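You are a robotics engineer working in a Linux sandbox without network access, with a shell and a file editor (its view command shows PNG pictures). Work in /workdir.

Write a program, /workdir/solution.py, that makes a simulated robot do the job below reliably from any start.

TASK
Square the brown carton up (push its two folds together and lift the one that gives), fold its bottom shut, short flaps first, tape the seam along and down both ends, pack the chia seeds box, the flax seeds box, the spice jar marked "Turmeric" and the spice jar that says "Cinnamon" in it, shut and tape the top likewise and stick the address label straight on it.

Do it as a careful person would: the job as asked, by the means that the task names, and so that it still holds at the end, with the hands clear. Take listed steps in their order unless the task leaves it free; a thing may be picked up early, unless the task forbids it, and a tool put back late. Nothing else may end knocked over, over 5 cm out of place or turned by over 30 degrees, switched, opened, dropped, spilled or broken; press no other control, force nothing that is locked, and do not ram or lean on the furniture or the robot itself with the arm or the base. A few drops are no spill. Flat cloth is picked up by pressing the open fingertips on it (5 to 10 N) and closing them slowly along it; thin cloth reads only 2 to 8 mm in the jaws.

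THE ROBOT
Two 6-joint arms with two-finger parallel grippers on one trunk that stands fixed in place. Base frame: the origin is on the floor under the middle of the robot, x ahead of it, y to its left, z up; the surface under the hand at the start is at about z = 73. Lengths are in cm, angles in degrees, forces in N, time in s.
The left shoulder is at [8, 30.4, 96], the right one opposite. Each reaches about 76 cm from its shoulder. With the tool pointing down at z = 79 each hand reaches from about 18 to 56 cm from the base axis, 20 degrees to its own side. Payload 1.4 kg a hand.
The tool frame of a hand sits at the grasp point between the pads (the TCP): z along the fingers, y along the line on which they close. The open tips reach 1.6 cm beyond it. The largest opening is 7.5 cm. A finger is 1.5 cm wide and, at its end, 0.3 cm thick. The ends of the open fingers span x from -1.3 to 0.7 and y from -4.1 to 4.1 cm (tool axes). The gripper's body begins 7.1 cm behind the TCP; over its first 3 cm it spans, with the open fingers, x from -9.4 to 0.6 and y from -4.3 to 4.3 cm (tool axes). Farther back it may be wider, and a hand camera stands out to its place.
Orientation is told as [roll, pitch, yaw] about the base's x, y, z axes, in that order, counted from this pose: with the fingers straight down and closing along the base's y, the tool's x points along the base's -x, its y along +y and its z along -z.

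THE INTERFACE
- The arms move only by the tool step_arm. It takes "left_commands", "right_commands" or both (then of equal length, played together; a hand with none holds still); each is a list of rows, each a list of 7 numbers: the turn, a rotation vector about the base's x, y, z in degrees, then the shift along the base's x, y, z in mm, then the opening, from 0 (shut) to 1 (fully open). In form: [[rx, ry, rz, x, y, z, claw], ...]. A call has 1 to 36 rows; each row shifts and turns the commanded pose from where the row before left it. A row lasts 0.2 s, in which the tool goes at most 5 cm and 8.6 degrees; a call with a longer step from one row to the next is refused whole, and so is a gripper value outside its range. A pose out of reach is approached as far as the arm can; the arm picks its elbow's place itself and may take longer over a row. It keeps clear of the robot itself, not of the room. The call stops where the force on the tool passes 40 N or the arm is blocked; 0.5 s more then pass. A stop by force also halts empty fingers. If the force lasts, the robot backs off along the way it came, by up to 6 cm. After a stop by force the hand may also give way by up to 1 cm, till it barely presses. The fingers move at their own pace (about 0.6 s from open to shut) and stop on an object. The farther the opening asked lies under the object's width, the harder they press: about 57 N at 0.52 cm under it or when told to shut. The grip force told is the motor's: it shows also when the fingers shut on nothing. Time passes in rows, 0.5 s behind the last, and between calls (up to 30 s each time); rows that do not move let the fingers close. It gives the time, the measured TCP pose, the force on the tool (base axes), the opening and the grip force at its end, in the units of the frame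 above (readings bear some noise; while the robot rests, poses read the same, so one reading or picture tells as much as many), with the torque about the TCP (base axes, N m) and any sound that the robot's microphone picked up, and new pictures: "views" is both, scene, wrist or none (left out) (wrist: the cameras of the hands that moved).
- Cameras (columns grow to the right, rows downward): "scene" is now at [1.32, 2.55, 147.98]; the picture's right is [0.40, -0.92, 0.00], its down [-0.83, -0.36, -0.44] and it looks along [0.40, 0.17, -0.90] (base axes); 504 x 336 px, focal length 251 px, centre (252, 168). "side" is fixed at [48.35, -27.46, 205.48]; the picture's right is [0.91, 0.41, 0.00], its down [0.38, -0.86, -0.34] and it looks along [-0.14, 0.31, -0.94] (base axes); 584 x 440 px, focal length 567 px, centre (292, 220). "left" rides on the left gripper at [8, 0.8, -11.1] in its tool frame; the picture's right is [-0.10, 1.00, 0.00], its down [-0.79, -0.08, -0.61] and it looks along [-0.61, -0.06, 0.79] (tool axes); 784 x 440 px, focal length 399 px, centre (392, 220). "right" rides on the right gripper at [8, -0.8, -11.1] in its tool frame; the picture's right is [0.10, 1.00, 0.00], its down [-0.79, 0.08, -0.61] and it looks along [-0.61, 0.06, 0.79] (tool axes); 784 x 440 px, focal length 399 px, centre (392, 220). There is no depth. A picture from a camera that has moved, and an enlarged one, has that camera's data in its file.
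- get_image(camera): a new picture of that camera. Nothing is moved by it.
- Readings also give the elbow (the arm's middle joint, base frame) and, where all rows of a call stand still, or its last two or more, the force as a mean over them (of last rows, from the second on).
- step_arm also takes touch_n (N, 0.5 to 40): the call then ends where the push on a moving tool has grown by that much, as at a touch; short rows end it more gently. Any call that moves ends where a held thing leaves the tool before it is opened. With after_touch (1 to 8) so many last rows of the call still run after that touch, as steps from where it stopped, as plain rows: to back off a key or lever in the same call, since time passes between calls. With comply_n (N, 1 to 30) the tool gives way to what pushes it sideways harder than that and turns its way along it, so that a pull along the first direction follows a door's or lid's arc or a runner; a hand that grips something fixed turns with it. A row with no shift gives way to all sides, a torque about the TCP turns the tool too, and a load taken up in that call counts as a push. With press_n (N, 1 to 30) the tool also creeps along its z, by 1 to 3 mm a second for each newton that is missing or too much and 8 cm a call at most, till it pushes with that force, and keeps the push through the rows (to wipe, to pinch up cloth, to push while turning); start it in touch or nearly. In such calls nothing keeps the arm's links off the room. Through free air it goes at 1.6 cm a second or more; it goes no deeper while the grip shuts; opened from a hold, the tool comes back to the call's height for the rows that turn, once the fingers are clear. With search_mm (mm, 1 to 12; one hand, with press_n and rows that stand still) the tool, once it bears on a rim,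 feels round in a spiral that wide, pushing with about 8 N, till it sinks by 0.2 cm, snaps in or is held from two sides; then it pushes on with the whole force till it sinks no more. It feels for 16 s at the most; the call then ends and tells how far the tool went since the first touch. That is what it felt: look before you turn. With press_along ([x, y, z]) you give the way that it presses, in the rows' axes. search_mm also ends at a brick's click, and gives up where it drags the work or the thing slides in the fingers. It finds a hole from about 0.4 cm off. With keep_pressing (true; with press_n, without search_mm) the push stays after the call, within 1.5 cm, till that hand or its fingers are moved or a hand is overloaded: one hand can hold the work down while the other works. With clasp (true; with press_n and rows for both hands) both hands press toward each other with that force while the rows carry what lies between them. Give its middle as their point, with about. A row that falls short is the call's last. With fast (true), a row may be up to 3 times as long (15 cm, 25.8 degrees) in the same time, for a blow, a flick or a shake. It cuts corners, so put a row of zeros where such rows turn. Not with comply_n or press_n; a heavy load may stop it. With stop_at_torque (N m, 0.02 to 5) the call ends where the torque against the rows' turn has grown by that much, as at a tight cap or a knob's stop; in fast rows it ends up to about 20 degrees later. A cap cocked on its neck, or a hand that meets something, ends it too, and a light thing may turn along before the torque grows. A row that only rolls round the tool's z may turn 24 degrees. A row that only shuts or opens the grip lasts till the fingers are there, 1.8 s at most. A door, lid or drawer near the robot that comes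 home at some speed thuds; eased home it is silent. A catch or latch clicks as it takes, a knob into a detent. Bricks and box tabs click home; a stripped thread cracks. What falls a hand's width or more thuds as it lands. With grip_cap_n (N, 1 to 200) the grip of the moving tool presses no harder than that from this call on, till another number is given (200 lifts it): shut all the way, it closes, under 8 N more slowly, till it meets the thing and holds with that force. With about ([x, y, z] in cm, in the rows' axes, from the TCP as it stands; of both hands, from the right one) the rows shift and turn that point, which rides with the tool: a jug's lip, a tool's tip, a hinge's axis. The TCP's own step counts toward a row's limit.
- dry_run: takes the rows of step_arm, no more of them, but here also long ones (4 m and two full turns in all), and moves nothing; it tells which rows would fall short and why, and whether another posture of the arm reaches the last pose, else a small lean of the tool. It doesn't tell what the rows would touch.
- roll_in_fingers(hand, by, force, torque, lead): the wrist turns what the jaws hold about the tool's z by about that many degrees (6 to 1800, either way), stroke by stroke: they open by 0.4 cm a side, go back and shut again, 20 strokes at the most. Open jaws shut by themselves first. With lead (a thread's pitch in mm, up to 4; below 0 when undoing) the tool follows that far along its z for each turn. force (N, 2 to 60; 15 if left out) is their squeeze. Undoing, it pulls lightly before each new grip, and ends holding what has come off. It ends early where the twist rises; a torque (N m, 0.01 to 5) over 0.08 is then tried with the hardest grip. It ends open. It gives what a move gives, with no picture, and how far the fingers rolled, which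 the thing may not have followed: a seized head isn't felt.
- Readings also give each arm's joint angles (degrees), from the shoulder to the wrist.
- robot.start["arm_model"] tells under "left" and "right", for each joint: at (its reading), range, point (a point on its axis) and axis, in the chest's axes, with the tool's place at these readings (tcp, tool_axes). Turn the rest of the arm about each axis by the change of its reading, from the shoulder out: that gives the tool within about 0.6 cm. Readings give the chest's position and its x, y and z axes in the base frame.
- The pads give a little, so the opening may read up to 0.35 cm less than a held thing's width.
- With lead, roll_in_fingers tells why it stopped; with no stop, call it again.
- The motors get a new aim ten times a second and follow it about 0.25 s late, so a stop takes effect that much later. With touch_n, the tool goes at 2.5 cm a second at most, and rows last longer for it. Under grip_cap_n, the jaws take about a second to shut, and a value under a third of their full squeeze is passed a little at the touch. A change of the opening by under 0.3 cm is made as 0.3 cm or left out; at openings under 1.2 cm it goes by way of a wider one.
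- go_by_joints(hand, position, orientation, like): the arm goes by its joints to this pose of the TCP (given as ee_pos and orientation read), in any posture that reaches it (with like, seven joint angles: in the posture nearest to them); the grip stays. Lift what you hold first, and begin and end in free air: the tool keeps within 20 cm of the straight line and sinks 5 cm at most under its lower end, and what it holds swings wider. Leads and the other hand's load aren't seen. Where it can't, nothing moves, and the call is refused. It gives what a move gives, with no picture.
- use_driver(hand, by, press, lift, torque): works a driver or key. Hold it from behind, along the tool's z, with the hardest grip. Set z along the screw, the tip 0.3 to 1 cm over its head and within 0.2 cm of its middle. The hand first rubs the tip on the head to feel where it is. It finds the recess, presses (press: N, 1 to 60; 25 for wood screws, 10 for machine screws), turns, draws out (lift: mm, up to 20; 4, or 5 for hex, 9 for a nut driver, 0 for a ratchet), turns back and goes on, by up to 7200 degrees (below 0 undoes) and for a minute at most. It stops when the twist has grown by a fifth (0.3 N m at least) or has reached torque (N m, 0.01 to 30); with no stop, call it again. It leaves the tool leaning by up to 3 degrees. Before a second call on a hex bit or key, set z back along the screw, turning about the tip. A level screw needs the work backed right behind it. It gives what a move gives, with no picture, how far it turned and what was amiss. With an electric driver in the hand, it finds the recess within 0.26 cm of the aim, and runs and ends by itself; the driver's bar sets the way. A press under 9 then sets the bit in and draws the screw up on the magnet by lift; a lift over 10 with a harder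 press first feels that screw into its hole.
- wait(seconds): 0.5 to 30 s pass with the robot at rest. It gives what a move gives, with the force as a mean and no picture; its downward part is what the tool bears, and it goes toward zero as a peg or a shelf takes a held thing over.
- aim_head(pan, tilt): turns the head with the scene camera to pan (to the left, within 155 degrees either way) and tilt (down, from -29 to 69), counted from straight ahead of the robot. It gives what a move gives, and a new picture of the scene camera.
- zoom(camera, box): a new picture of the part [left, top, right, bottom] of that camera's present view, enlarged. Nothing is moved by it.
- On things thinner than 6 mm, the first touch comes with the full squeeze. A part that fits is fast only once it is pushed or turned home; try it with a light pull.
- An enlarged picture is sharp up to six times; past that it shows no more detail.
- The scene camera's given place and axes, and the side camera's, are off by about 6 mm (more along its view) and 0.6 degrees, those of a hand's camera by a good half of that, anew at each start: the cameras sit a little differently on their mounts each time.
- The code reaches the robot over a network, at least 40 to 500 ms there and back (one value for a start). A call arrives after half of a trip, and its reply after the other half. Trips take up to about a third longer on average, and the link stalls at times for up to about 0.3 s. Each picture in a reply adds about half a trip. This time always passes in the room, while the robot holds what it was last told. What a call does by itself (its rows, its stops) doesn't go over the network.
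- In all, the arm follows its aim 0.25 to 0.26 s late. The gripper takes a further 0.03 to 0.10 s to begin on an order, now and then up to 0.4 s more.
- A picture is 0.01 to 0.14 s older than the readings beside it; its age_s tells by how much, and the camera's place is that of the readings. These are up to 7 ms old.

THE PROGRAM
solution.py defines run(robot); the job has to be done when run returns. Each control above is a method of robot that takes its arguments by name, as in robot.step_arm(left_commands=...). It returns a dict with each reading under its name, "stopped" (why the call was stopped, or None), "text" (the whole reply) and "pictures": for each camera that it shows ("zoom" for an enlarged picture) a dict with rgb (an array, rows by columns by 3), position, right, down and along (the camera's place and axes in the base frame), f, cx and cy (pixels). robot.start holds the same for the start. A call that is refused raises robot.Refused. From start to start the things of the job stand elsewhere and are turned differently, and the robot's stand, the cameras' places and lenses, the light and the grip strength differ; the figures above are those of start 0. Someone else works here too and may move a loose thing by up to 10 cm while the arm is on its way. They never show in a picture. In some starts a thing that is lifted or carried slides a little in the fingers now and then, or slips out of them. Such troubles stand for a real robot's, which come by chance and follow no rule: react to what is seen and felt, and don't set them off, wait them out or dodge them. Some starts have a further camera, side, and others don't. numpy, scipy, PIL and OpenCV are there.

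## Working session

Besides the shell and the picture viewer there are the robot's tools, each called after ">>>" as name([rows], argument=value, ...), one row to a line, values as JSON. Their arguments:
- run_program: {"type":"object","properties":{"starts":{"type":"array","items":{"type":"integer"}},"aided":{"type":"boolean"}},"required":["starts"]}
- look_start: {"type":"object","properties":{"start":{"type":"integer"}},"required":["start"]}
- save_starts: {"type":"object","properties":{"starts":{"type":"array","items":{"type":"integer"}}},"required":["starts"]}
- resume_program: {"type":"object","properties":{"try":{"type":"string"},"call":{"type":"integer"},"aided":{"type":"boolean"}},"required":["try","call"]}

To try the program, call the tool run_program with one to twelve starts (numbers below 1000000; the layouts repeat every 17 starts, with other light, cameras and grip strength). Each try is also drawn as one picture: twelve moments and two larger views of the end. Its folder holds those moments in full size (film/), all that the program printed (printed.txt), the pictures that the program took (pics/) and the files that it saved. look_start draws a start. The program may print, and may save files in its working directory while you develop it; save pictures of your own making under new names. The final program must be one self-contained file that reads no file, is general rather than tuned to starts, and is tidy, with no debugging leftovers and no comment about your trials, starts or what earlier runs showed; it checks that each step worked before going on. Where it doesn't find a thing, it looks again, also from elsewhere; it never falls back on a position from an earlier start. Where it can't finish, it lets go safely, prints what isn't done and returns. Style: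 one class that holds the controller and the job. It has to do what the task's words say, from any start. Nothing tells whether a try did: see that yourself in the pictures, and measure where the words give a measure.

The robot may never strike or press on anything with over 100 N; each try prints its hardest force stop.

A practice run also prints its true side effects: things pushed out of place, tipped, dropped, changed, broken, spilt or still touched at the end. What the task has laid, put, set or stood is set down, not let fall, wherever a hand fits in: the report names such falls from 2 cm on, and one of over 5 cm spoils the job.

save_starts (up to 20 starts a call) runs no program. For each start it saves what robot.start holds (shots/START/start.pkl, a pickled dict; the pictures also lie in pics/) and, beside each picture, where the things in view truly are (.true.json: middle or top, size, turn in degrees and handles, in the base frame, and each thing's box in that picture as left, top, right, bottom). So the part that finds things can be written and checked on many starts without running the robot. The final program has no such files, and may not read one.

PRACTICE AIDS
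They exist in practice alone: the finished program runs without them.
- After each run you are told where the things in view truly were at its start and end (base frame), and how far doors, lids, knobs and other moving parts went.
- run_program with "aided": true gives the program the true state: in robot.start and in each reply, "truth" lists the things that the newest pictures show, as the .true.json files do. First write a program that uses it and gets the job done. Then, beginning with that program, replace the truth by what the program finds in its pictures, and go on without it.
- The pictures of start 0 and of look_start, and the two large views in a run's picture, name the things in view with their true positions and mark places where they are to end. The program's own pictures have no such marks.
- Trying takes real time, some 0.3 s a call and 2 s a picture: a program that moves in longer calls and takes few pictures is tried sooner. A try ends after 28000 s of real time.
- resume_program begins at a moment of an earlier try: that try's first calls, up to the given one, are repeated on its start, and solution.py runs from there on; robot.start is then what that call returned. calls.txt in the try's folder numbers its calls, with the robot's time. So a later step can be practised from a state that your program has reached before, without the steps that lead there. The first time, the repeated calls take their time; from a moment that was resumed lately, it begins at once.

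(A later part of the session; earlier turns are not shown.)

```bash
cd /workdir && cat src/c_control.py
```

```text
class CartonPacker:
    """Controls the two arms and does the job."""

    def __init__(self, robot):
        self.robot = robot
        self.reading = robot.start
        self.random = np.random.default_rng(0)
        self.heard = ''
        self.whim = 0  # how far choices may stray from the best, so that a second try differs from the first
        # What the calibration finds: the joints' offsets and give under load, and how bases and cameras sit.
        self.errors = {hand: np.zeros(10) for hand in SIDE}
        self.base_error = {hand: np.eye(4) for hand in SIDE}
        self.mount_error = {hand: np.eye(4) for hand in SIDE}
        self.head_error = np.eye(4)
        self.head = None
        # What each arm was last told: as the controller knows it, and as pose and wrench in the room.
        self.told = {hand: self.read_pose(hand) for hand in SIDE}
        self.aim = {hand: (self.hand_pose(hand), np.zeros(6)) for hand in SIDE}
        self.opening = {hand: self.reading[hand + '_gripper_width'] for hand in SIDE}
        self.load = {hand: None for hand in SIDE}
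        # Obstacles by name, each a list of boxes.
        self.solids = {
            'table': [box(np.eye(4), (10, -120, 50), (150, 120, TABLE))],
            'robot': [box(np.eye(4), (-30, -43, 80), (17.3, 43, 89.5)), box(np.eye(4), (-14, -5, 88), (0, 5, 145)),
                      box(np.eye(4), (-14, -11, 139), (7, 11, 160))],
            'room': [box(np.eye(4), (-30, 68, 50), (150, 120, 200)), box(np.eye(4), (80, -120, 50), (150, 120, 200))],
            'unknown': [box(np.eye(4), (10, -120, 50), (150, 120, 83)), box(np.eye(4), (62, -12, 50), (99, 60, 105))]}
        self.carton = None
        self.things = {}
        self.sizes = {name: sizes[0] for name, (_, _, sizes) in THINGS.items()}
        self.dropped = {}  # for goods that have slipped from a hand, the sizes in which they may now be seen
        self.wood = None
        self.table_edge = None
        self.gun_home = self.gun_rest = None
        self.label_plan = None
        self.packed = {}

    # ------------------------------------------------------------ readings and kinematics

    def call(self, name, **arguments):
        reply = getattr(self.robot, name)(**arguments)
        if 'left_ee_pos' in reply:
            self.reading = reply
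        self.heard += ''.join(line for line in reply['text'].splitlines() if line.startswith('heard'))
        return reply

    def read_pose(self, hand):
        rotation = Rotation.from_euler('xyz', self.reading[hand + '_orientation'], degrees=True).as_matrix()
        return pose(rotation @ DOWN, self.reading[hand + '_ee_pos'])

    @staticmethod
    def joint_error(hand, angles, errors):
        return errors[:6] + np.r_[0, errors[6:10], 0] * own_weight(hand, angles)

    def hand_angles(self, hand):
        angles = inverse(hand, self.read_pose(hand))[0]
        return angles + self.joint_error(hand, angles, self.errors[hand])

    def pose_at(self, hand, angles):
        return self.base_error[hand] @ forward(hand, angles)[0]

    def hand_pose(self, hand):
        """Where the hand truly is."""
        return self.pose_at(hand, self.hand_angles(hand))

    def fingertip(self, hand):
        return apply(self.hand_pose(hand), TIP * Z)

    def width(self, hand):
        return self.reading[hand + '_gripper_width']

    def solve(self, hand, frames):
        """True joint angles for poses, and their margin to the limits and to full stretch in degrees."""
        angles, slack = inverse(hand, np.linalg.inv(self.base_error[hand]) @ frames)
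        read = angles - self.errors[hand][:6]
        margin = np.minimum(read - LOWER - (0, 0, 0, 0, 6, 0), UPPER - (0, 0, 0, 0, 6, 0) - read).min(-1)
        return angles, np.minimum(margin, 8 * slack)

    def aimed_angles(self, hand):
        return self.solve(hand, self.aim[hand][0])[0]

    # ------------------------------------------------------------ keeping clear

    def balls(self, hand, angles=None, opening=None):
        angles = self.aimed_angles(hand) if angles is None else angles
        opening = self.opening[hand] if opening is None else opening
        load = self.load[hand]['balls'] if self.load[hand] else np.zeros((0, 4))
        centres, radii = arm_balls(hand, angles, opening, load)
        return apply(self.base_error[hand], centres), radii

    def obstacles(self, without=()):
        solids = dict(self.solids)
        if self.carton and 'carton' not in without:
            solids.update({name: [panel] for name, panel in carton_panels(self.carton).items()})
            solids['packed'] = [slab(self.carton['frame'] @ place, self.sizes[name]) for name, place in self.packed.items()]
        return [solid for name, group in solids.items() if name not in without for solid in group]

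    def clearance(self, hand, angles, obstacles, opening=None, tips=0, other=None):
        """The room around an arm in each posture; so many balls from each fingertip up do not count.

        other holds the other arm's balls, as it stands if left out; () leaves that arm out.
        """
        centres, radii = self.balls(hand, angles, opening)
        centres, radii = centres[..., 2 * tips:, :], radii[2 * tips:]
        room = np.full(centres.shape[:-2], 9.)
        flat = centres.reshape(-1, 3)
        low, high = flat.min(0) - 9, flat.max(0) + 9
        for solid in obstacles:
            extent = corners(solid).reshape(-1, 3)
            if (extent.max(0) > low).all() and (extent.min(0) < high).all():
                room = np.minimum(room, (box_distance(centres[..., :-2, :], solid) - radii[:-2]).min(-1))
        other = self.along(OTHER[hand], self.aim[OTHER[hand]][0]) if other is None else other
        own = (centres[..., -4:, :], radii[-4:] - .5)
        pairs = [(centres[..., :-13, :], radii[:-13], *own)] + ([(centres, widened(radii), *other)] if other else [])
        for mine, my_radii, theirs, their_radii in pairs:
            square = ((mine**2).sum(-1)[..., :, None] + (theirs**2).sum(-1)[..., None, :]
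                      - 2 * mine @ np.swapaxes(theirs, -1, -2))
            gaps = np.sqrt(np.maximum(square, 0)) - my_radii[:, None] - their_radii
            room = np.minimum(room, gaps.min((-1, -2)) - .5)
        return room

    def rate(self, hand, candidates, obstacles, **options):
        """How comfortably the arm passes each row of poses: below 0 it cannot, 1 is ample."""
        angles, margin = self.solve(hand, candidates)
        jump = abs(np.diff(angles, axis=1)).max((1, 2), initial=0)
        rating = np.minimum(np.minimum((margin.min(1) - 1) / 8, (100 - jump) / 20), 1.)
        hopeful = np.flatnonzero(rating > -.5)
        for part in np.array_split(hopeful, len(hopeful) * candidates.shape[1] // 1500 + 1):
            if len(part):
                room = self.clearance(hand, angles[part], obstacles, **options).min(1)
                rating[part] = np.minimum(rating[part], room / 1.2)
        return rating

    def permitted(self, ways):
        """Whether the controller, which has its own measure of the robot's bulk, would let hands follow ways."""
        rows, lead_in, length = {}, 8, max(map(len, ways.values()))
        for hand, way in ways.items():
            frames = self.commands(hand, [with_wrench(waypoint) for waypoint in (*way, *[way[-1]] * (length - len(way)))])
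            approach = forward(hand, np.linspace(*inverse(hand, np.array([self.told[hand], frames[0]]))[0], lead_in))[0]
            rows[hand + '_commands'] = [[*row, .5] for row in steps_between(np.concatenate([approach, frames])).tolist()]
        short = re.findall(r'fall short: row ([\d, ]+)', self.call('dry_run', **rows)['text'])
        return all(int(numbers.split()[-1]) < lead_in for numbers in short)

    def best(self, what, rating, cost=0, ways_of=None):
        """The index of the best of the rated ways to do something; ways_of gives the hands' ways for a dry run."""
        merit, rating = rating - cost + self.whim * self.random.uniform(size=len(rating)), rating.copy()
        for _ in range(40):
            if rating.max() <= -.15:
                break
            index = int(np.argmax(np.where(rating > min(.2, rating.max() - .05), merit, -np.inf)))
            if ways_of is None or self.permitted(ways_of(index)):
                return index
            rating[index] = -1
        raise Trouble('found no way to ' + what)

    def best_plan(self, what, plans):
        return plans[self.best(what, *np.array([(plan['rating'], plan['cost']) for plan in plans]).T)]

    def choose(self, what, hand, candidates, obstacles, cost=0, ways_of=None, **options):
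        return candidates[self.best(what, self.rate(hand, candidates, obstacles, **options), cost, ways_of)]

    def along(self, hand, frames, opening=None):
        """An arm's balls at each of some poses."""
        centres, radii = self.balls(hand, self.solve(hand, frames)[0], opening)
        return centres, widened(radii)

    def plan(self, hand, start, goal, obstacles):
        """Joint angles at the corners of a free way (two trees of postures grown towards each other)."""
        weights = np.array([.7, .7, .6, .4, .35, .25])
        ends = np.array([start, goal])
        end_room = self.clearance(hand, ends, obstacles) - .25

        def free(a, b):
            steps = int(np.linalg.norm((b - a) * weights) / 1.2) + 2
            way = a + (b - a) * np.linspace(0, 1, steps)[:, None]
            from_ends = np.linalg.norm((way[:, None] - ends) * weights, axis=-1)
            needed = np.minimum((end_room + .12 * np.maximum(from_ends - 2, 0)).min(1), 2.5)
            same_posture = abs(self.solve(hand, self.pose_at(hand, way))[0] - way).max() < 2
            return same_posture and (self.clearance(hand, way, obstacles) >= needed).all()

        way = [start, goal] if free(start, goal) else None
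        trees = [[[start]], [[goal]]]
        low, high = LOWER + self.errors[hand][:6] + 8, UPPER + self.errors[hand][:6] - 8
        for attempt in range(1500):
            if way:
                break
            grown, met = trees[attempt % 2], trees[1 - attempt % 2]
            spread = self.random.uniform(8, 50)
            wish = start + (goal - start) * self.random.uniform() + self.random.normal(0, spread, 6) + (0, -10, 0, 0, 0, 0)
            wish = np.clip(wish, low + (0, 0, 15, 0, 8, 0), high - (0, 0, 0, 0, 8, 0))
            branch = min(grown, key=lambda b: np.linalg.norm((b[-1] - wish) * weights))
            wish = branch[-1] + (wish - branch[-1]) * min(1, 35 / np.linalg.norm((wish - branch[-1]) * weights))
            if free(branch[-1], wish):
                grown.append(branch + [wish])
                for twig in sorted(met, key=lambda b: np.linalg.norm((b[-1] - wish) * weights))[:2]:
                    if free(wish, twig[-1]):
                        way = (grown[-1] + twig[::-1])[::-1 if attempt % 2 else 1]
                        break
        if not way:
            raise Trouble(f'found no free way for the {hand} arm')
        for _ in range(12 if len(way) > 2 else 0):
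            a, b = np.sort(self.random.uniform(-.5, len(way) - .5, 2)).clip(0, len(way) - 1)
            first, last = (way[int(t)] + (way[math.ceil(t)] - way[int(t)]) * (t % 1) for t in (a, b))
            if math.ceil(b) - int(a) > 1 and free(first, last):
                way = way[:math.ceil(a)] + [first, last] + way[int(b) + 1:]
        return way

    # ------------------------------------------------------------ moving

    def follow(self, ways, step=2., hold=1, openings=None, **options):
        """Leads hands through waypoints, each a pose or (pose, wrench that the hand exerts about its TCP).

        The joints are soft, so a wrench is made by aiming each joint as far beyond its place as it will give.
        """
        traces = {hand: [self.aim[hand]] for hand in ways}
        for waypoints in zip(*ways.values()):
            legs, count = {}, 1
            for hand, waypoint in zip(ways, waypoints):
                first, pushed = traces[hand][-1]
                last, push = with_wrench(waypoint)
                turned, moved = between(first, last), last[:3, 3] - first[:3, 3]
                legs[hand] = first, pushed, turned, moved, push - pushed
                effort = np.linalg.norm((push - pushed) * (1, 1, 1, .05, .05, .05))
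                count = max(count, math.ceil(np.linalg.norm(moved) / step + effort / 2.5 - 1e-6),
                            math.ceil(np.linalg.norm(turned) / min(7, 3 + 2 * step) + effort / 5 - 1e-6))
            for hand, (first, pushed, turned, moved, more) in legs.items():
                traces[hand] += [(pose(spin(turned * t) @ first[:3, :3], first[:3, 3] + moved * t), pushed + more * t)
                                 for t in np.arange(1, count + 1) / count]
        self.opening.update(openings or {})
        targets = {hand: self.commands(hand, trace[1:] + trace[-1:] * hold) for hand, trace in traces.items()}
        reply = self.send(targets, options)
        self.aim.update({hand: trace[-1] for hand, trace in traces.items()})
        return reply

    def commands(self, hand, trace):
        """The poses to tell the controller so that the hand takes the poses and exerts the wrenches."""
        frames, wrenches = np.array([t[0] for t in trace]), np.array([t[1] for t in trace])
        angles, margin = self.solve(hand, frames)
        if margin.min() < -10:
            raise Trouble(f'the {hand} arm cannot reach that far')
        if self.load[hand]:
            lift = self.load[hand]['weight'] * Z
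            wrenches[:, :3] += lift
            wrenches[:, 3:] += np.cross(frames[:, :3, :3] @ self.load[hand]['centre'], lift)
        angles = angles + joint_torques(hand, angles, wrenches) / STIFFNESS \
            - self.joint_error(hand, angles, self.errors[hand])
        return forward(hand, np.clip(angles, LOWER + (.5, .5, 16, .5, 2, .5), UPPER - (.5, .5, .5, .5, 2, .5)))[0]

    def send(self, targets, options):
        """Turns the poses into rows and plays them."""
        moves = {hand: steps_between(np.array([self.told[hand], *frames])) for hand, frames in targets.items()}
        splits = np.max([np.maximum(np.linalg.norm(move[:, :3], axis=1) / 8.4, np.linalg.norm(move[:, 3:], axis=1) / 49)
                         for move in moves.values()], 0).astype(int) + 1
        rows = {hand: [[*row, min(1., self.opening[hand] / FULL_OPENING)]
                       for row in np.repeat(move / splits[:, None], splits, 0).round(5).tolist()]
                for hand, move in moves.items()}
        total = int(splits.sum())
        for part in np.array_split(np.arange(total), math.ceil(total / 36)):
            reply = self.call('step_arm', **{hand + '_commands': rows[hand][part[0]:part[-1] + 1] for hand in rows},
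                              **options)
            if reply['stopped'] or 'out of reach' in reply['text']:
                for hand in rows:
                    self.stay(hand)
                raise Trouble('an arm was stopped: ' + str(reply['stopped'] or 'out of reach'))
        self.told.update({hand: frames[-1] for hand, frames in targets.items()})
        return reply

    def stay(self, hand):
        """Tells a stopped arm to stay where it is, so that its aim is known again."""
        self.told[hand], self.aim[hand] = self.read_pose(hand), (self.hand_pose(hand), np.zeros(6))
        with contextlib.suppress(self.robot.Refused):
            self.call('go_by_joints', hand=hand, position=self.reading[hand + '_ee_pos'],
                      orientation=self.reading[hand + '_orientation'], like=self.reading[hand + '_joint angles'])

    def move(self, hand, *waypoints, opening=None, **options):
        return self.follow({hand: waypoints}, openings=None if opening is None else {hand: opening}, **options)

    def grip(self, hand, opening, hold=3, **options):
        return self.move(hand, self.aim[hand], opening=opening, hold=hold, **options)

    def steer(self, hand, frames, step=1.):
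        """Leads a hand through poses, the first in free air, and makes up at each for its lag. Returns that correction."""
        correction = np.eye(4)
        for frame, limit in zip(frames, itertools.chain([3], itertools.repeat(1.4))):
            self.move(hand, frame @ correction, step=step, hold=2)
            lag = np.linalg.inv(self.hand_pose(hand)) @ frame
            self.note('steer', frame[:3, :3] @ lag[:3, 3], between(self.hand_pose(hand), frame))
            if np.linalg.norm(apply(lag, TIP * Z) - TIP * Z) > limit:
                raise Trouble(f'something is in the way of the {hand} hand')
            correction = correction @ lag
        return correction

    def travel(self, hand, goal, opening=None, without=(), **options):
        """Takes a hand to a pose round all that is in its way."""
        if opening is not None and abs(opening - self.opening[hand]) > .05:
            self.grip(hand, opening, hold=1)
        angles = self.solve(hand, goal)[0]
        way = self.plan(hand, self.aimed_angles(hand), angles, self.obstacles(without))
        frames = []
        for a, b in zip(way, way[1:]):
            fine = self.pose_at(hand, a + (b - a) * np.linspace(0, 1, 12)[:, None])
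            count = max(np.linalg.norm(np.diff(fine[:, :3, 3], axis=0), axis=1).sum() / 3.4,
                        np.linalg.norm(between(fine[:-1], fine[1:]), axis=1).sum() / 6, abs(b - a).max() / 7)
            if count > .01:
                speeds = np.r_[.5, np.ones(math.ceil(count) - 1), .5]
                frames += list(self.pose_at(hand, a + (b - a) * (np.cumsum(speeds) / speeds.sum())[:, None]))
        return self.move(hand, *frames, goal, step=4.5, **options)

    def park(self, *hands):
        for hand in hands or SIDE:
            goal = standing(20, 55 * SIDE[hand], 60 * SIDE[hand], 100) @ pose(DOWN)
            if not np.allclose(goal, self.aim[hand][0], atol=.01):
                self.travel(hand, goal, hold=0)
```

```bash
cd /workdir && cat src/g_open.py src/m_job.py src/z_run.py
```

```text
    # ------------------------------------------------------------ squaring the carton up

    def floor_room(self, places, points):
        """How far points of something flat stay from trays and card, at each of its places (x, y, yaw)."""
        points = apply(standing(*np.moveaxis(places, -1, 0), TABLE + .5), points)
        return np.min([box_distance(points, (frame, half + 99 * Z)).min(-1)
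                       for frame, half in self.solids['trays'] + self.solids['card']], 0)

    def bending_room(self, places, skew=OVERBEND):
        """How far the lying carton's left wall will stay from the goods when bent past square, at each of its places."""
        up_wall, across = grid(np.linspace(3, WIDTH + BOARD, 8), np.linspace(-1, 1, 13) * (HEIGHT / 2 + FLAP))
        foot = -LENGTH / 2 - BOARD - carton_middle(self.carton)[0]
        wall = np.column_stack([foot + cos(skew) * up_wall, across, sin(skew) * up_wall])
        points = apply(standing(*np.moveaxis(places, -1, 0), TABLE), wall)
        return np.min([box_distance(points, solid).min(-1) for name in THINGS for solid in self.solids[name]], 0)

    def align_carton(self):
        """Brings the lying carton to where the arms can work on it, with the flaps of its free end towards the robot."""
        skew, soft = self.carton['skew'], self.carton['lower'].min() < 80
        if soft and skew > 45:
            self.align_tube()
            return
        half = (LENGTH + WIDTH * abs(cos(skew))) / 2
        u, v = grid(np.linspace(-1, 1, 11), np.linspace(-1, 1, 9))
        rim = np.column_stack([u * half, v * (HEIGHT / 2 + FLAP), 0 * u])[np.maximum(abs(u), abs(v)) == 1]
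        fingers = np.array([(half + 2, side * 4.2, 0) for side in (1, -1)])

        def awkwardness(places):
            x, y, yaw = places.T
            beyond = np.maximum([2 * (abs(x - 49) - 2.7), abs(y + 17) - 15, abs(wrap(yaw + 95)) - (10 if soft else 24)], 0).sum(0)
            room = self.floor_room(places, np.vstack([rim, fingers]))
            off_middle = abs(x - 48) / 2 + abs(y + 19) / 8 + abs(wrap(yaw + 95)) / 6
            cramped = np.interp(room, (-9, .2, 1.5), (30, 1, 0)) + 2 * np.maximum(self.table_edge + 12.8 - x, 0)
            if skew < 9:
                return beyond + off_middle + cramped + np.interp(self.bending_room(places), (-4, 1.5), (6, 0))
            return beyond + (off_middle + cramped) / 10

        places = np.column_stack(grid(np.arange(44, 55, 1.), np.arange(-32, -5, .5), np.arange(-103, -84, 4.)))
        goal = places[awkwardness(places).argmin()]
        for attempt in range(6):
            here = carton_place(self.carton)
            here[2] = goal[2] + wrap(here[2] - goal[2])
            if np.diff(awkwardness(np.array([goal, here]))) < 1.8 + .5 * attempt:
                return
            share = np.linspace(0, 1, 13)[:, None]
            bends = np.column_stack(grid(np.arange(-6, 7, 1.5), np.arange(-6, 7, 1.5), [-20, 0, 20]))[:, None]
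            ways = here + (goal - here) * share + bends * np.sin(np.pi * share)**.5
            room = np.minimum(self.floor_room(ways[:, 1:-1], rim), 1.5).mean(1)
            way = ways[np.argmax(room - np.linalg.norm(bends[:, 0] * (1, 1, .2), axis=1) / 40)]
            self.drag_carton(way[:max(2, np.cumprod(abs(way[:, 2] - here[2]) < 70).sum())])
            self.park()
            if skew < 9:
                self.find_flat_carton(self.overview())
            else:
                self.check_carton(skew=8 * soft)
        raise Trouble('could not lay the carton straight')

    def slide_carton(self, ways, force):
        """Presses fingertips on the carton at the second pose of their ways and takes it along to the last but one."""
        for hand, way in ways.items():
            self.travel(hand, way[0], 0, hold=0)
        self.confirm_carton()
        pushes = {}
        for hand, way in ways.items():
            heading = np.gradient(way[1:-1, :3, 3], axis=0)
            heading /= np.linalg.norm(heading, axis=1, keepdims=True) + .1
            pushes[hand] = [way[1], pushing(way[1], -force * Z),
                            *(pushing(frame, force * (.3 * ahead - Z)) for frame, ahead in zip(way[2:-1], heading[1:])),
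                            pushing(way[-2], -force * Z), way[-2], way[-1]]
        self.follow(pushes, step=1.3)

    def drag_carton(self, places):
        """Slides the flat or shut carton's middle through places (x, y, yaw) under a fingertip of each hand."""
        top = max(corners(solid)[:, 2].max() for solid in carton_solids(self.carton)[::3])
        level, spread, force = (TABLE + 2 * BOARD, 9.5, 5) if self.carton['skew'] <= 50 else (top, 5.3, 4)
        places = np.concatenate([places[:1], places, places[-1:]])
        frames = standing(*(places - (0, 0, places[[0, -1], 2].mean())).T, level)
        roll, lean, slant = grid(np.arange(0, 360, 45), [15, 30], [0, .25, .5, .9])
        ways, other = {}, ()
        for hand, side in SIDE.items():
            tips = apply(frames, spread * side * Y)
            tips[[0, -1], 2] = top + 4
            grips = tool(np.column_stack([slant, -side * sin(lean), -cos(lean)]), X, np.zeros(3)) @ turn(Z, roll)
            ways[hand] = self.choose('drag the carton', hand, shift(tips) @ grips[:, None], self.obstacles(['carton', 'table']),
                                     (lean - 15) / 40 + slant, opening=0, other=other)
            other = self.along(hand, ways[hand], 0)
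        self.slide_carton(ways, force)
        change = places[-1] - places[0]
        self.carton = moved(self.carton, change * (1, 1, 0), change[2])

    def align_tube(self):
        """Brings the open tube, which would shear under a push from above, into reach and away from the goods."""
        distances = np.arange(3, 12, .5)
        right_side = np.linspace((LENGTH / 2 + 2, -HEIGHT / 2 - FLAP, 0), (LENGTH / 2 + 2, HEIGHT / 2 + FLAP, 0), 9)
        for _ in range(3):
            place, (x, y) = carton_place(self.carton), self.carton['frame'][:2, 3]
            twist = wrap(-92 - place[2])
            places = place + np.outer(distances, self.carton['frame'][:3, 0])
            free = self.floor_room(places, right_side) > 0
            hemmed_in = self.carton['skew'] <= SQUARE_ENOUGH and self.bending_room(place, OVERBEND - 3) < .7
            if free[0] and (hemmed_in or y > -2 or abs(twist) > 12.5):
                cost = np.maximum(2.5 - self.bending_room(places), 0) + np.maximum(places[:, 1] + 8, 0)
                distance = distances[np.argmin(cost + abs(distances - abs(twist) / 2) / 9 + 99 * ~free)]
                self.shove_carton(distance, np.clip(twist, -3 * distance, 3 * distance))
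            elif abs(x - 48.7) > 4 or y < -27 or abs(twist) > 12.5:
                self.tow_carton()
            else:
                return
            self.check_carton(skew=8)

    def shove_carton(self, distance, twist):
        """Pushes the open tube to the right with the open left fingers low on its left wall, which lines up with them."""
        self.park('right')
        e = self.carton['frame'][:3, 0]
        states = [moved(self.carton, t * distance * e, t * twist) for t in (0, 0, 0, .25, .5, .75, 1, 1, 1)]
        walls = np.array([wall_frames(state)[LEFT] for state in states])
        gaps = shift(-np.outer([3, 1.8, .5, .5, .5, .5, .5, 1.8, 3], e) + np.outer([6, 0, 0, 0, 0, 0, 0, 0, 6], Z))
        below, lean, swing, side = grid([3.5, 2, .5, -1], np.arange(10, 111, 10), [-15, 0, 15, 30], [1, -1])
        grips = tool(np.outer(cos(lean), X) + np.outer(sin(lean), Y), np.outer(side, Y), np.zeros(3))
        grips = shift(np.outer(below, X) - BOARD * Y) @ turn(Y, swing) @ grips
        around = self.obstacles(['carton']) + list(moving_panels(states).values())
        way = self.choose('push the carton aside', 'left', gaps @ walls @ grips[:, None], around,
                          abs(swing) / 50 + abs(below - 2) / 8, opening=FULL_OPENING, tips=3)
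        self.travel('left', way[0], FULL_OPENING, hold=0)
        self.confirm_carton()
        self.move('left', *way[1:], step=1)
        self.carton = states[-1]

    def tow_carton(self):
        """Pulls the open tube by its lowest flap. It trails the fingertips, so a pull to the side also turns it."""
        x, y, yaw = carton_place(self.carton)
        aside = np.clip(np.clip(wrap(yaw + 90), -8, 8), -22 - y, -5 - y)
        offsets = np.outer([0, 0, .25, .5, .75, 1, 1], (1.3 * (49 - x), aside, 0))
        spots = apply(self.carton['frame'], (0, -WIDTH / 2, HEIGHT / 2 + FLAP - 1.3)) + offsets
        spots[[0, -1]] += 2.5 * (Z - X)
        panels = moving_panels([moved(self.carton, offset) for offset in offsets])
        around = self.obstacles(['carton', 'table']) + [panel for (_, wall), panel in panels.items() if wall != NEAR]
        ways, cost = self.pin_poses(spots, [40, 36, 32, 27])
        self.slide_carton({'left': self.choose('tow the carton', 'left', ways, around, cost, opening=0)}, 3.5)
        self.carton = moved(self.carton, .65 * offsets[-1], -aside)

    def fold_tip(self, carton, angle):
        """Where fingertips touch the lying carton's right wall, just under its upper fold, at a skew."""
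        below = np.interp(angle, (36, 110), (.25, 1.5))
        return apply(carton['frame'], (LENGTH / 2 + .8 + WIDTH * cos(angle), WIDTH * (sin(angle) - .5) - BOARD - below, 0))

    def pin_poses(self, tips, leans):
        """Rows of poses in which the left fingertips come down on the lying carton's lowest flap from the robot's side."""
        e, up, near = self.carton['frame'][:3, :3].T
        slant, lean = grid([-.2, -.05, .1, .25, .4], leans)
        along = np.outer(slant, e) - np.outer(sin(lean), near) - np.outer(cos(lean), up)
        return tool(along[:, None], -e, np.array(tips)), abs(slant - .25) + abs(lean - leans[0]) / 15

    def fold_poses(self, tips):
        """Rows of poses in which the open right fingers push the lying carton's fold."""
        e, up, _ = self.carton['frame'][:3, :3].T
        slant = np.array([-.3, -.15, .05, .2, .35])
        return tool((np.outer(slant, e) - up)[:, None], -e, np.array(tips)), 2 * abs(slant - .05)

    def step_off(self, hand, edge, offsets, drop):
        """Sets fingertips down on the flat carton, and then ever farther out till they come down lower. Returns that pose."""
        levels = []
        for frame in shift(offsets) @ edge:
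            self.move(hand, shift(1.8 * Z) @ frame, frame, step=.5)
            levels.append(self.fingertip(hand)[2])
            self.note('probe', hand, levels[-1] - TABLE)
            if levels[-1] < levels[0] - drop:
                self.note('stepped off', hand, np.array(levels) - TABLE)
                return frame
            self.move(hand, shift(1.8 * Z) @ frame, step=1, hold=0)
        raise Trouble('did not feel the edge of the flat carton')

    def start_opening(self):
        """Pins the narrow strip of the lower layer that stands out, pushes the right fold towards the left one and lifts it."""
        e, up, near = self.carton['frame'][:3, :3].T
        strip = apply(self.carton['frame'], (0, -WIDTH / 2 - BOARD, HEIGHT / 2 + FLAP))
        angles = (2, 6, 10, 15, 20, 28, 35, 42)
        tips = [self.fold_tip(self.carton, angle) for angle in angles]
        behind = tips[0] + .7 * e - .1 * up
        around = self.obstacles(['carton', 'table', 'trays'])
        ways, cost = self.pin_poses([strip + 4 * up, strip], [18])
        above, pin = self.choose('hold the flat carton', 'left', ways, around, cost, opening=0, other=())
        ways, cost = self.fold_poses([behind + 5 * up, behind, *tips, self.fold_tip(self.carton, 20) + 2 * e])
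        way = self.choose('push the fold', 'right', ways, around, cost, opening=FULL_OPENING, other=self.along('left', pin, 0))
        self.travel('right', way[0], FULL_OPENING, hold=0)
        self.travel('left', above, 0, hold=0)
        self.confirm_carton()
        pin = shift(.2 * up) @ self.step_off('left', pin, np.outer(np.r_[-1.2, np.arange(-.45, 1.2, .14)], near), .25)
        self.move('left', pushing(pin, -12 * up), hold=2)
        self.step_off('right', shift(-.2 * up) @ way[1], np.outer([-2.2, 0, .5, 1, 1.5, 2], e), .4)
        self.move('right', *(pushing(frame, -6 * e) for frame in way[2:-1]), step=.5, hold=8)
        self.move('right', pushing(way[-3], -3 * e), way[-1], shift(5 * up) @ way[-1], step=1)
        self.move('left', pin, shift(2 * near + 2 * up) @ pin, step=1)
        self.carton['skew'] = 18

    def overbend(self):
        """Pushes the half open carton as far past square as the goods allow, since its creases spring back."""
        carton = self.carton
        e, up, near = carton['frame'][:3, :3].T
        last = next((skew for skew in range(OVERBEND, 95, -3) if self.bending_room(carton_place(carton), skew) > .7), 95)
        self.note('bend to', last)
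        angles = np.linspace(carton['skew'], last, 12)
        spot = apply(carton['frame'], (1, -WIDTH / 2, HEIGHT / 2 + FLAP - .9))
        around = self.obstacles(['carton', 'table', 'trays'])
        ways, cost = self.pin_poses([spot + 3.5 * near + 2.5 * up, spot + up, spot], [40, 36, 32])
        before, above, pin = self.choose('hold the carton down', 'left', ways, around, cost, opening=0, other=())
        tips = [self.fold_tip(carton, angle) for angle in (*angles, *np.linspace(last, .76 * last - 32, 5)[1:])]
        ways, cost = self.fold_poses([tips[0] + 2.5 * e + 4 * up, tips[0] + 2.5 * e, *tips, tips[-1] + 1.5 * (e + up)])
        way = self.choose('push the fold', 'right', ways, around, cost, opening=FULL_OPENING, other=self.along('left', pin, 0))
        self.travel('left', before, 0, hold=0)
        self.travel('right', way[0], FULL_OPENING, hold=0)
        self.confirm_carton()
        self.follow({'left': [above, pin, pushing(pin, -12 * up)], 'right': [way[1]] * 3}, step=1)
        pushes = [(cos(angle) * up * (angle > 90) - sin(angle) * e) * np.interp(angle, (100, OVERBEND), (3, 5.5))
                  for angle in angles]
        self.move('right', *(pushing(frame, push) for frame, push in zip(way[2:-5], pushes)), step=1)
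        self.call('wait', seconds=12)
        self.move('right', *way[-5:], step=1.5)
        self.move('left', pin, before, step=1)
        self.carton = dict(carton, skew=max(carton['skew'], .76 * last - 14))

    def square_up(self):
        """Opens the flat carton to a square tube that lies on its front wall."""
        for _ in range(9):
            if self.carton['skew'] > SQUARE_ENOUGH - 16 * self.whim:
                return
            self.align_carton()
            if self.carton['skew'] < 9:
                self.start_opening()
            else:
                self.overbend()
            self.check_carton(skew=8)
        if self.carton['skew'] < 78:
            raise Trouble('could not square the carton up')

    # ------------------------------------------------------------ the job

    def set_upright(self, place):
        """Stands the lying carton up at a place."""
        for _ in range(3):
            if not lying(self.carton):
                self.place_carton(*self.free_place(*place), slack=3.5)
                return
            if abs(self.carton['skew'] - 90) > 12:
                self.square_up()
            self.align_carton()
            before = self.carton
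            self.stand_up(*self.free_place(*place))
            self.check_carton(before, flaps=5)
        raise Trouble('the carton does not stand')

    def lay_over(self):
        """Tips the carton, whose upper end is taped shut, on to its side."""
        for _ in range(3):
            if self.carton['lower'].min() > 80:
                return
            self.face_carton(-70)
            self.place_carton(*self.free_place(*TAPING_PLACE[:2], np.clip(yaw_of(self.carton['frame']), -95, -47)))
            before = self.carton
            self.tumble_carton(49.5, self.free_place(46, -16, -90)[1])
            self.check_carton(before, *falls(self.carton), skew=0)
        raise Trouble('the carton does not tip over')

    def back_off(self, hand):
        """Lets go of a flap and draws the hand a little away from all that it is near."""
        frame = self.aim[hand][0]
        if not self.load[hand] and self.opening[hand] == 0 and self.width(hand) > .1:
            self.grip(hand, min(self.width(hand) + 1.5, FULL_OPENING))
        directions = unit([Z, Z - frame[:3, 2], .2 * Z - frame[:3, 2], Z - X, Z + Y, Z - Y])
        ways = shift(directions[:, None] * np.array([1, 2.5, 4, 6])[:, None]) @ frame
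        angles, margin = self.solve(hand, ways)
        room = np.minimum(self.clearance(hand, angles, self.obstacles()), 2).mean(1)
        if room.max() < 2 and margin.min(1).max() > 0:
            self.move(hand, *ways[np.argmax(room - 9 * (margin.min(1) < 0))], step=1.2)

    def put_down(self, hand):
        """Sets what a hand holds back where it was taken; the label stays in the fingers."""
        name = self.load[hand]['name']
        if name == 'tape gun':
            self.lay_gun(self.gun_rest)
        elif name != 'label':
            down = self.load[hand]['taken']
            self.travel(hand, shift(6 * Z) @ down)
            self.move(hand, down, step=.8, hold=2)
            self.load[hand] = None
            self.grip(hand, jaws_for(self.sizes[name]))
            self.note_thing(name, self.things[name])
            self.move(hand, shift(7 * Z) @ down)

    def free_hands(self):
        """Stops all pushing, sets down what the hands hold and parks them."""
        self.follow({hand: [self.hand_pose(hand)] for hand in SIDE}, step=3)
        for hand in SIDE:
            name = self.load[hand] and self.load[hand]['name']
            if name and name != 'label' and self.width(hand) < 1:
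                self.load[hand] = None
                if name in PLACES:
                    self.dropped[name] = THINGS[name][2]
                    self.things[name][:2] = self.fingertip(hand)[:2]
        for hand in sorted(SIDE, key=lambda hand: bool(self.load[hand])):
            self.back_off(hand)
        for hand in sorted(SIDE, key=lambda hand: bool(self.load[hand])):
            if self.load[hand]:
                self.put_down(hand)
            self.park(hand)

    def recover(self):
        """Frees the hands and looks where everything is now."""
        self.free_hands()
        if self.solids['unknown']:
            return
        picture = self.overview()
        self.take_tone_of_wood(picture)
        gone = [*self.packed] + ['label'] * bool(self.label_plan)
        self.find_things([name for name in THINGS if name not in gone], picture)
        self.search(self.find_gun, picture, self.solids['trays'][1][0][:3, 3])
        may_tip = self.carton['skew'] > 75 if lying(self.carton) else self.carton['upper'].min() > 80 and not self.packed
        self.find_carton(self.carton, *falls(self.carton) * bool(may_tip))

    def steps(self):
        def closing(end):
            return [(f'fold the short {end} flaps', self.shut_short_flaps), (f'fold the long {end} flaps', self.shut_long_flaps),
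                    (f'tape the {end}', self.tape_shut)]

        return [('look the table over', self.survey), ('square the carton up', self.square_up),
                ('stand the carton bottom up', lambda: self.set_upright(FOLDING_PLACE)), *closing('bottom'),
                ('tip the carton over', self.lay_over), ('stand the carton upright', lambda: self.set_upright(PACKING_PLACE)),
                *((f'pack the {name}', lambda name=name: self.pack(name)) for name in PLACES), *closing('top'),
                ('stick the label on', self.stick_label), ('put the tape gun back', self.return_gun),
                ('take the hands away', self.park)]

    def insist(self, step):
        """Tries a step a few times. Returns None once it has worked, else what went wrong."""
        for attempt in range(5):
            self.whim = .12 * attempt
            try:
                if attempt:
                    self.recover()
                step()
                return None
            except (Trouble, self.robot.Refused, ArithmeticError, LookupError, ValueError, cv2.error) as error:
                trouble = str(error)
                self.note('TROUBLE', trouble)
        return trouble

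    def do_job(self):
        steps = self.steps()
        for index, (_, step) in enumerate(steps):
            trouble = self.insist(step)
            if trouble:
                self.insist(self.free_hands)
                print(f'Gave up: {trouble}. Not done:', ', '.join(name for name, _ in steps[index:]))
                return
        print('The carton is packed, taped and labelled.')


def run(robot):
    CartonPacker(robot).do_job()
```

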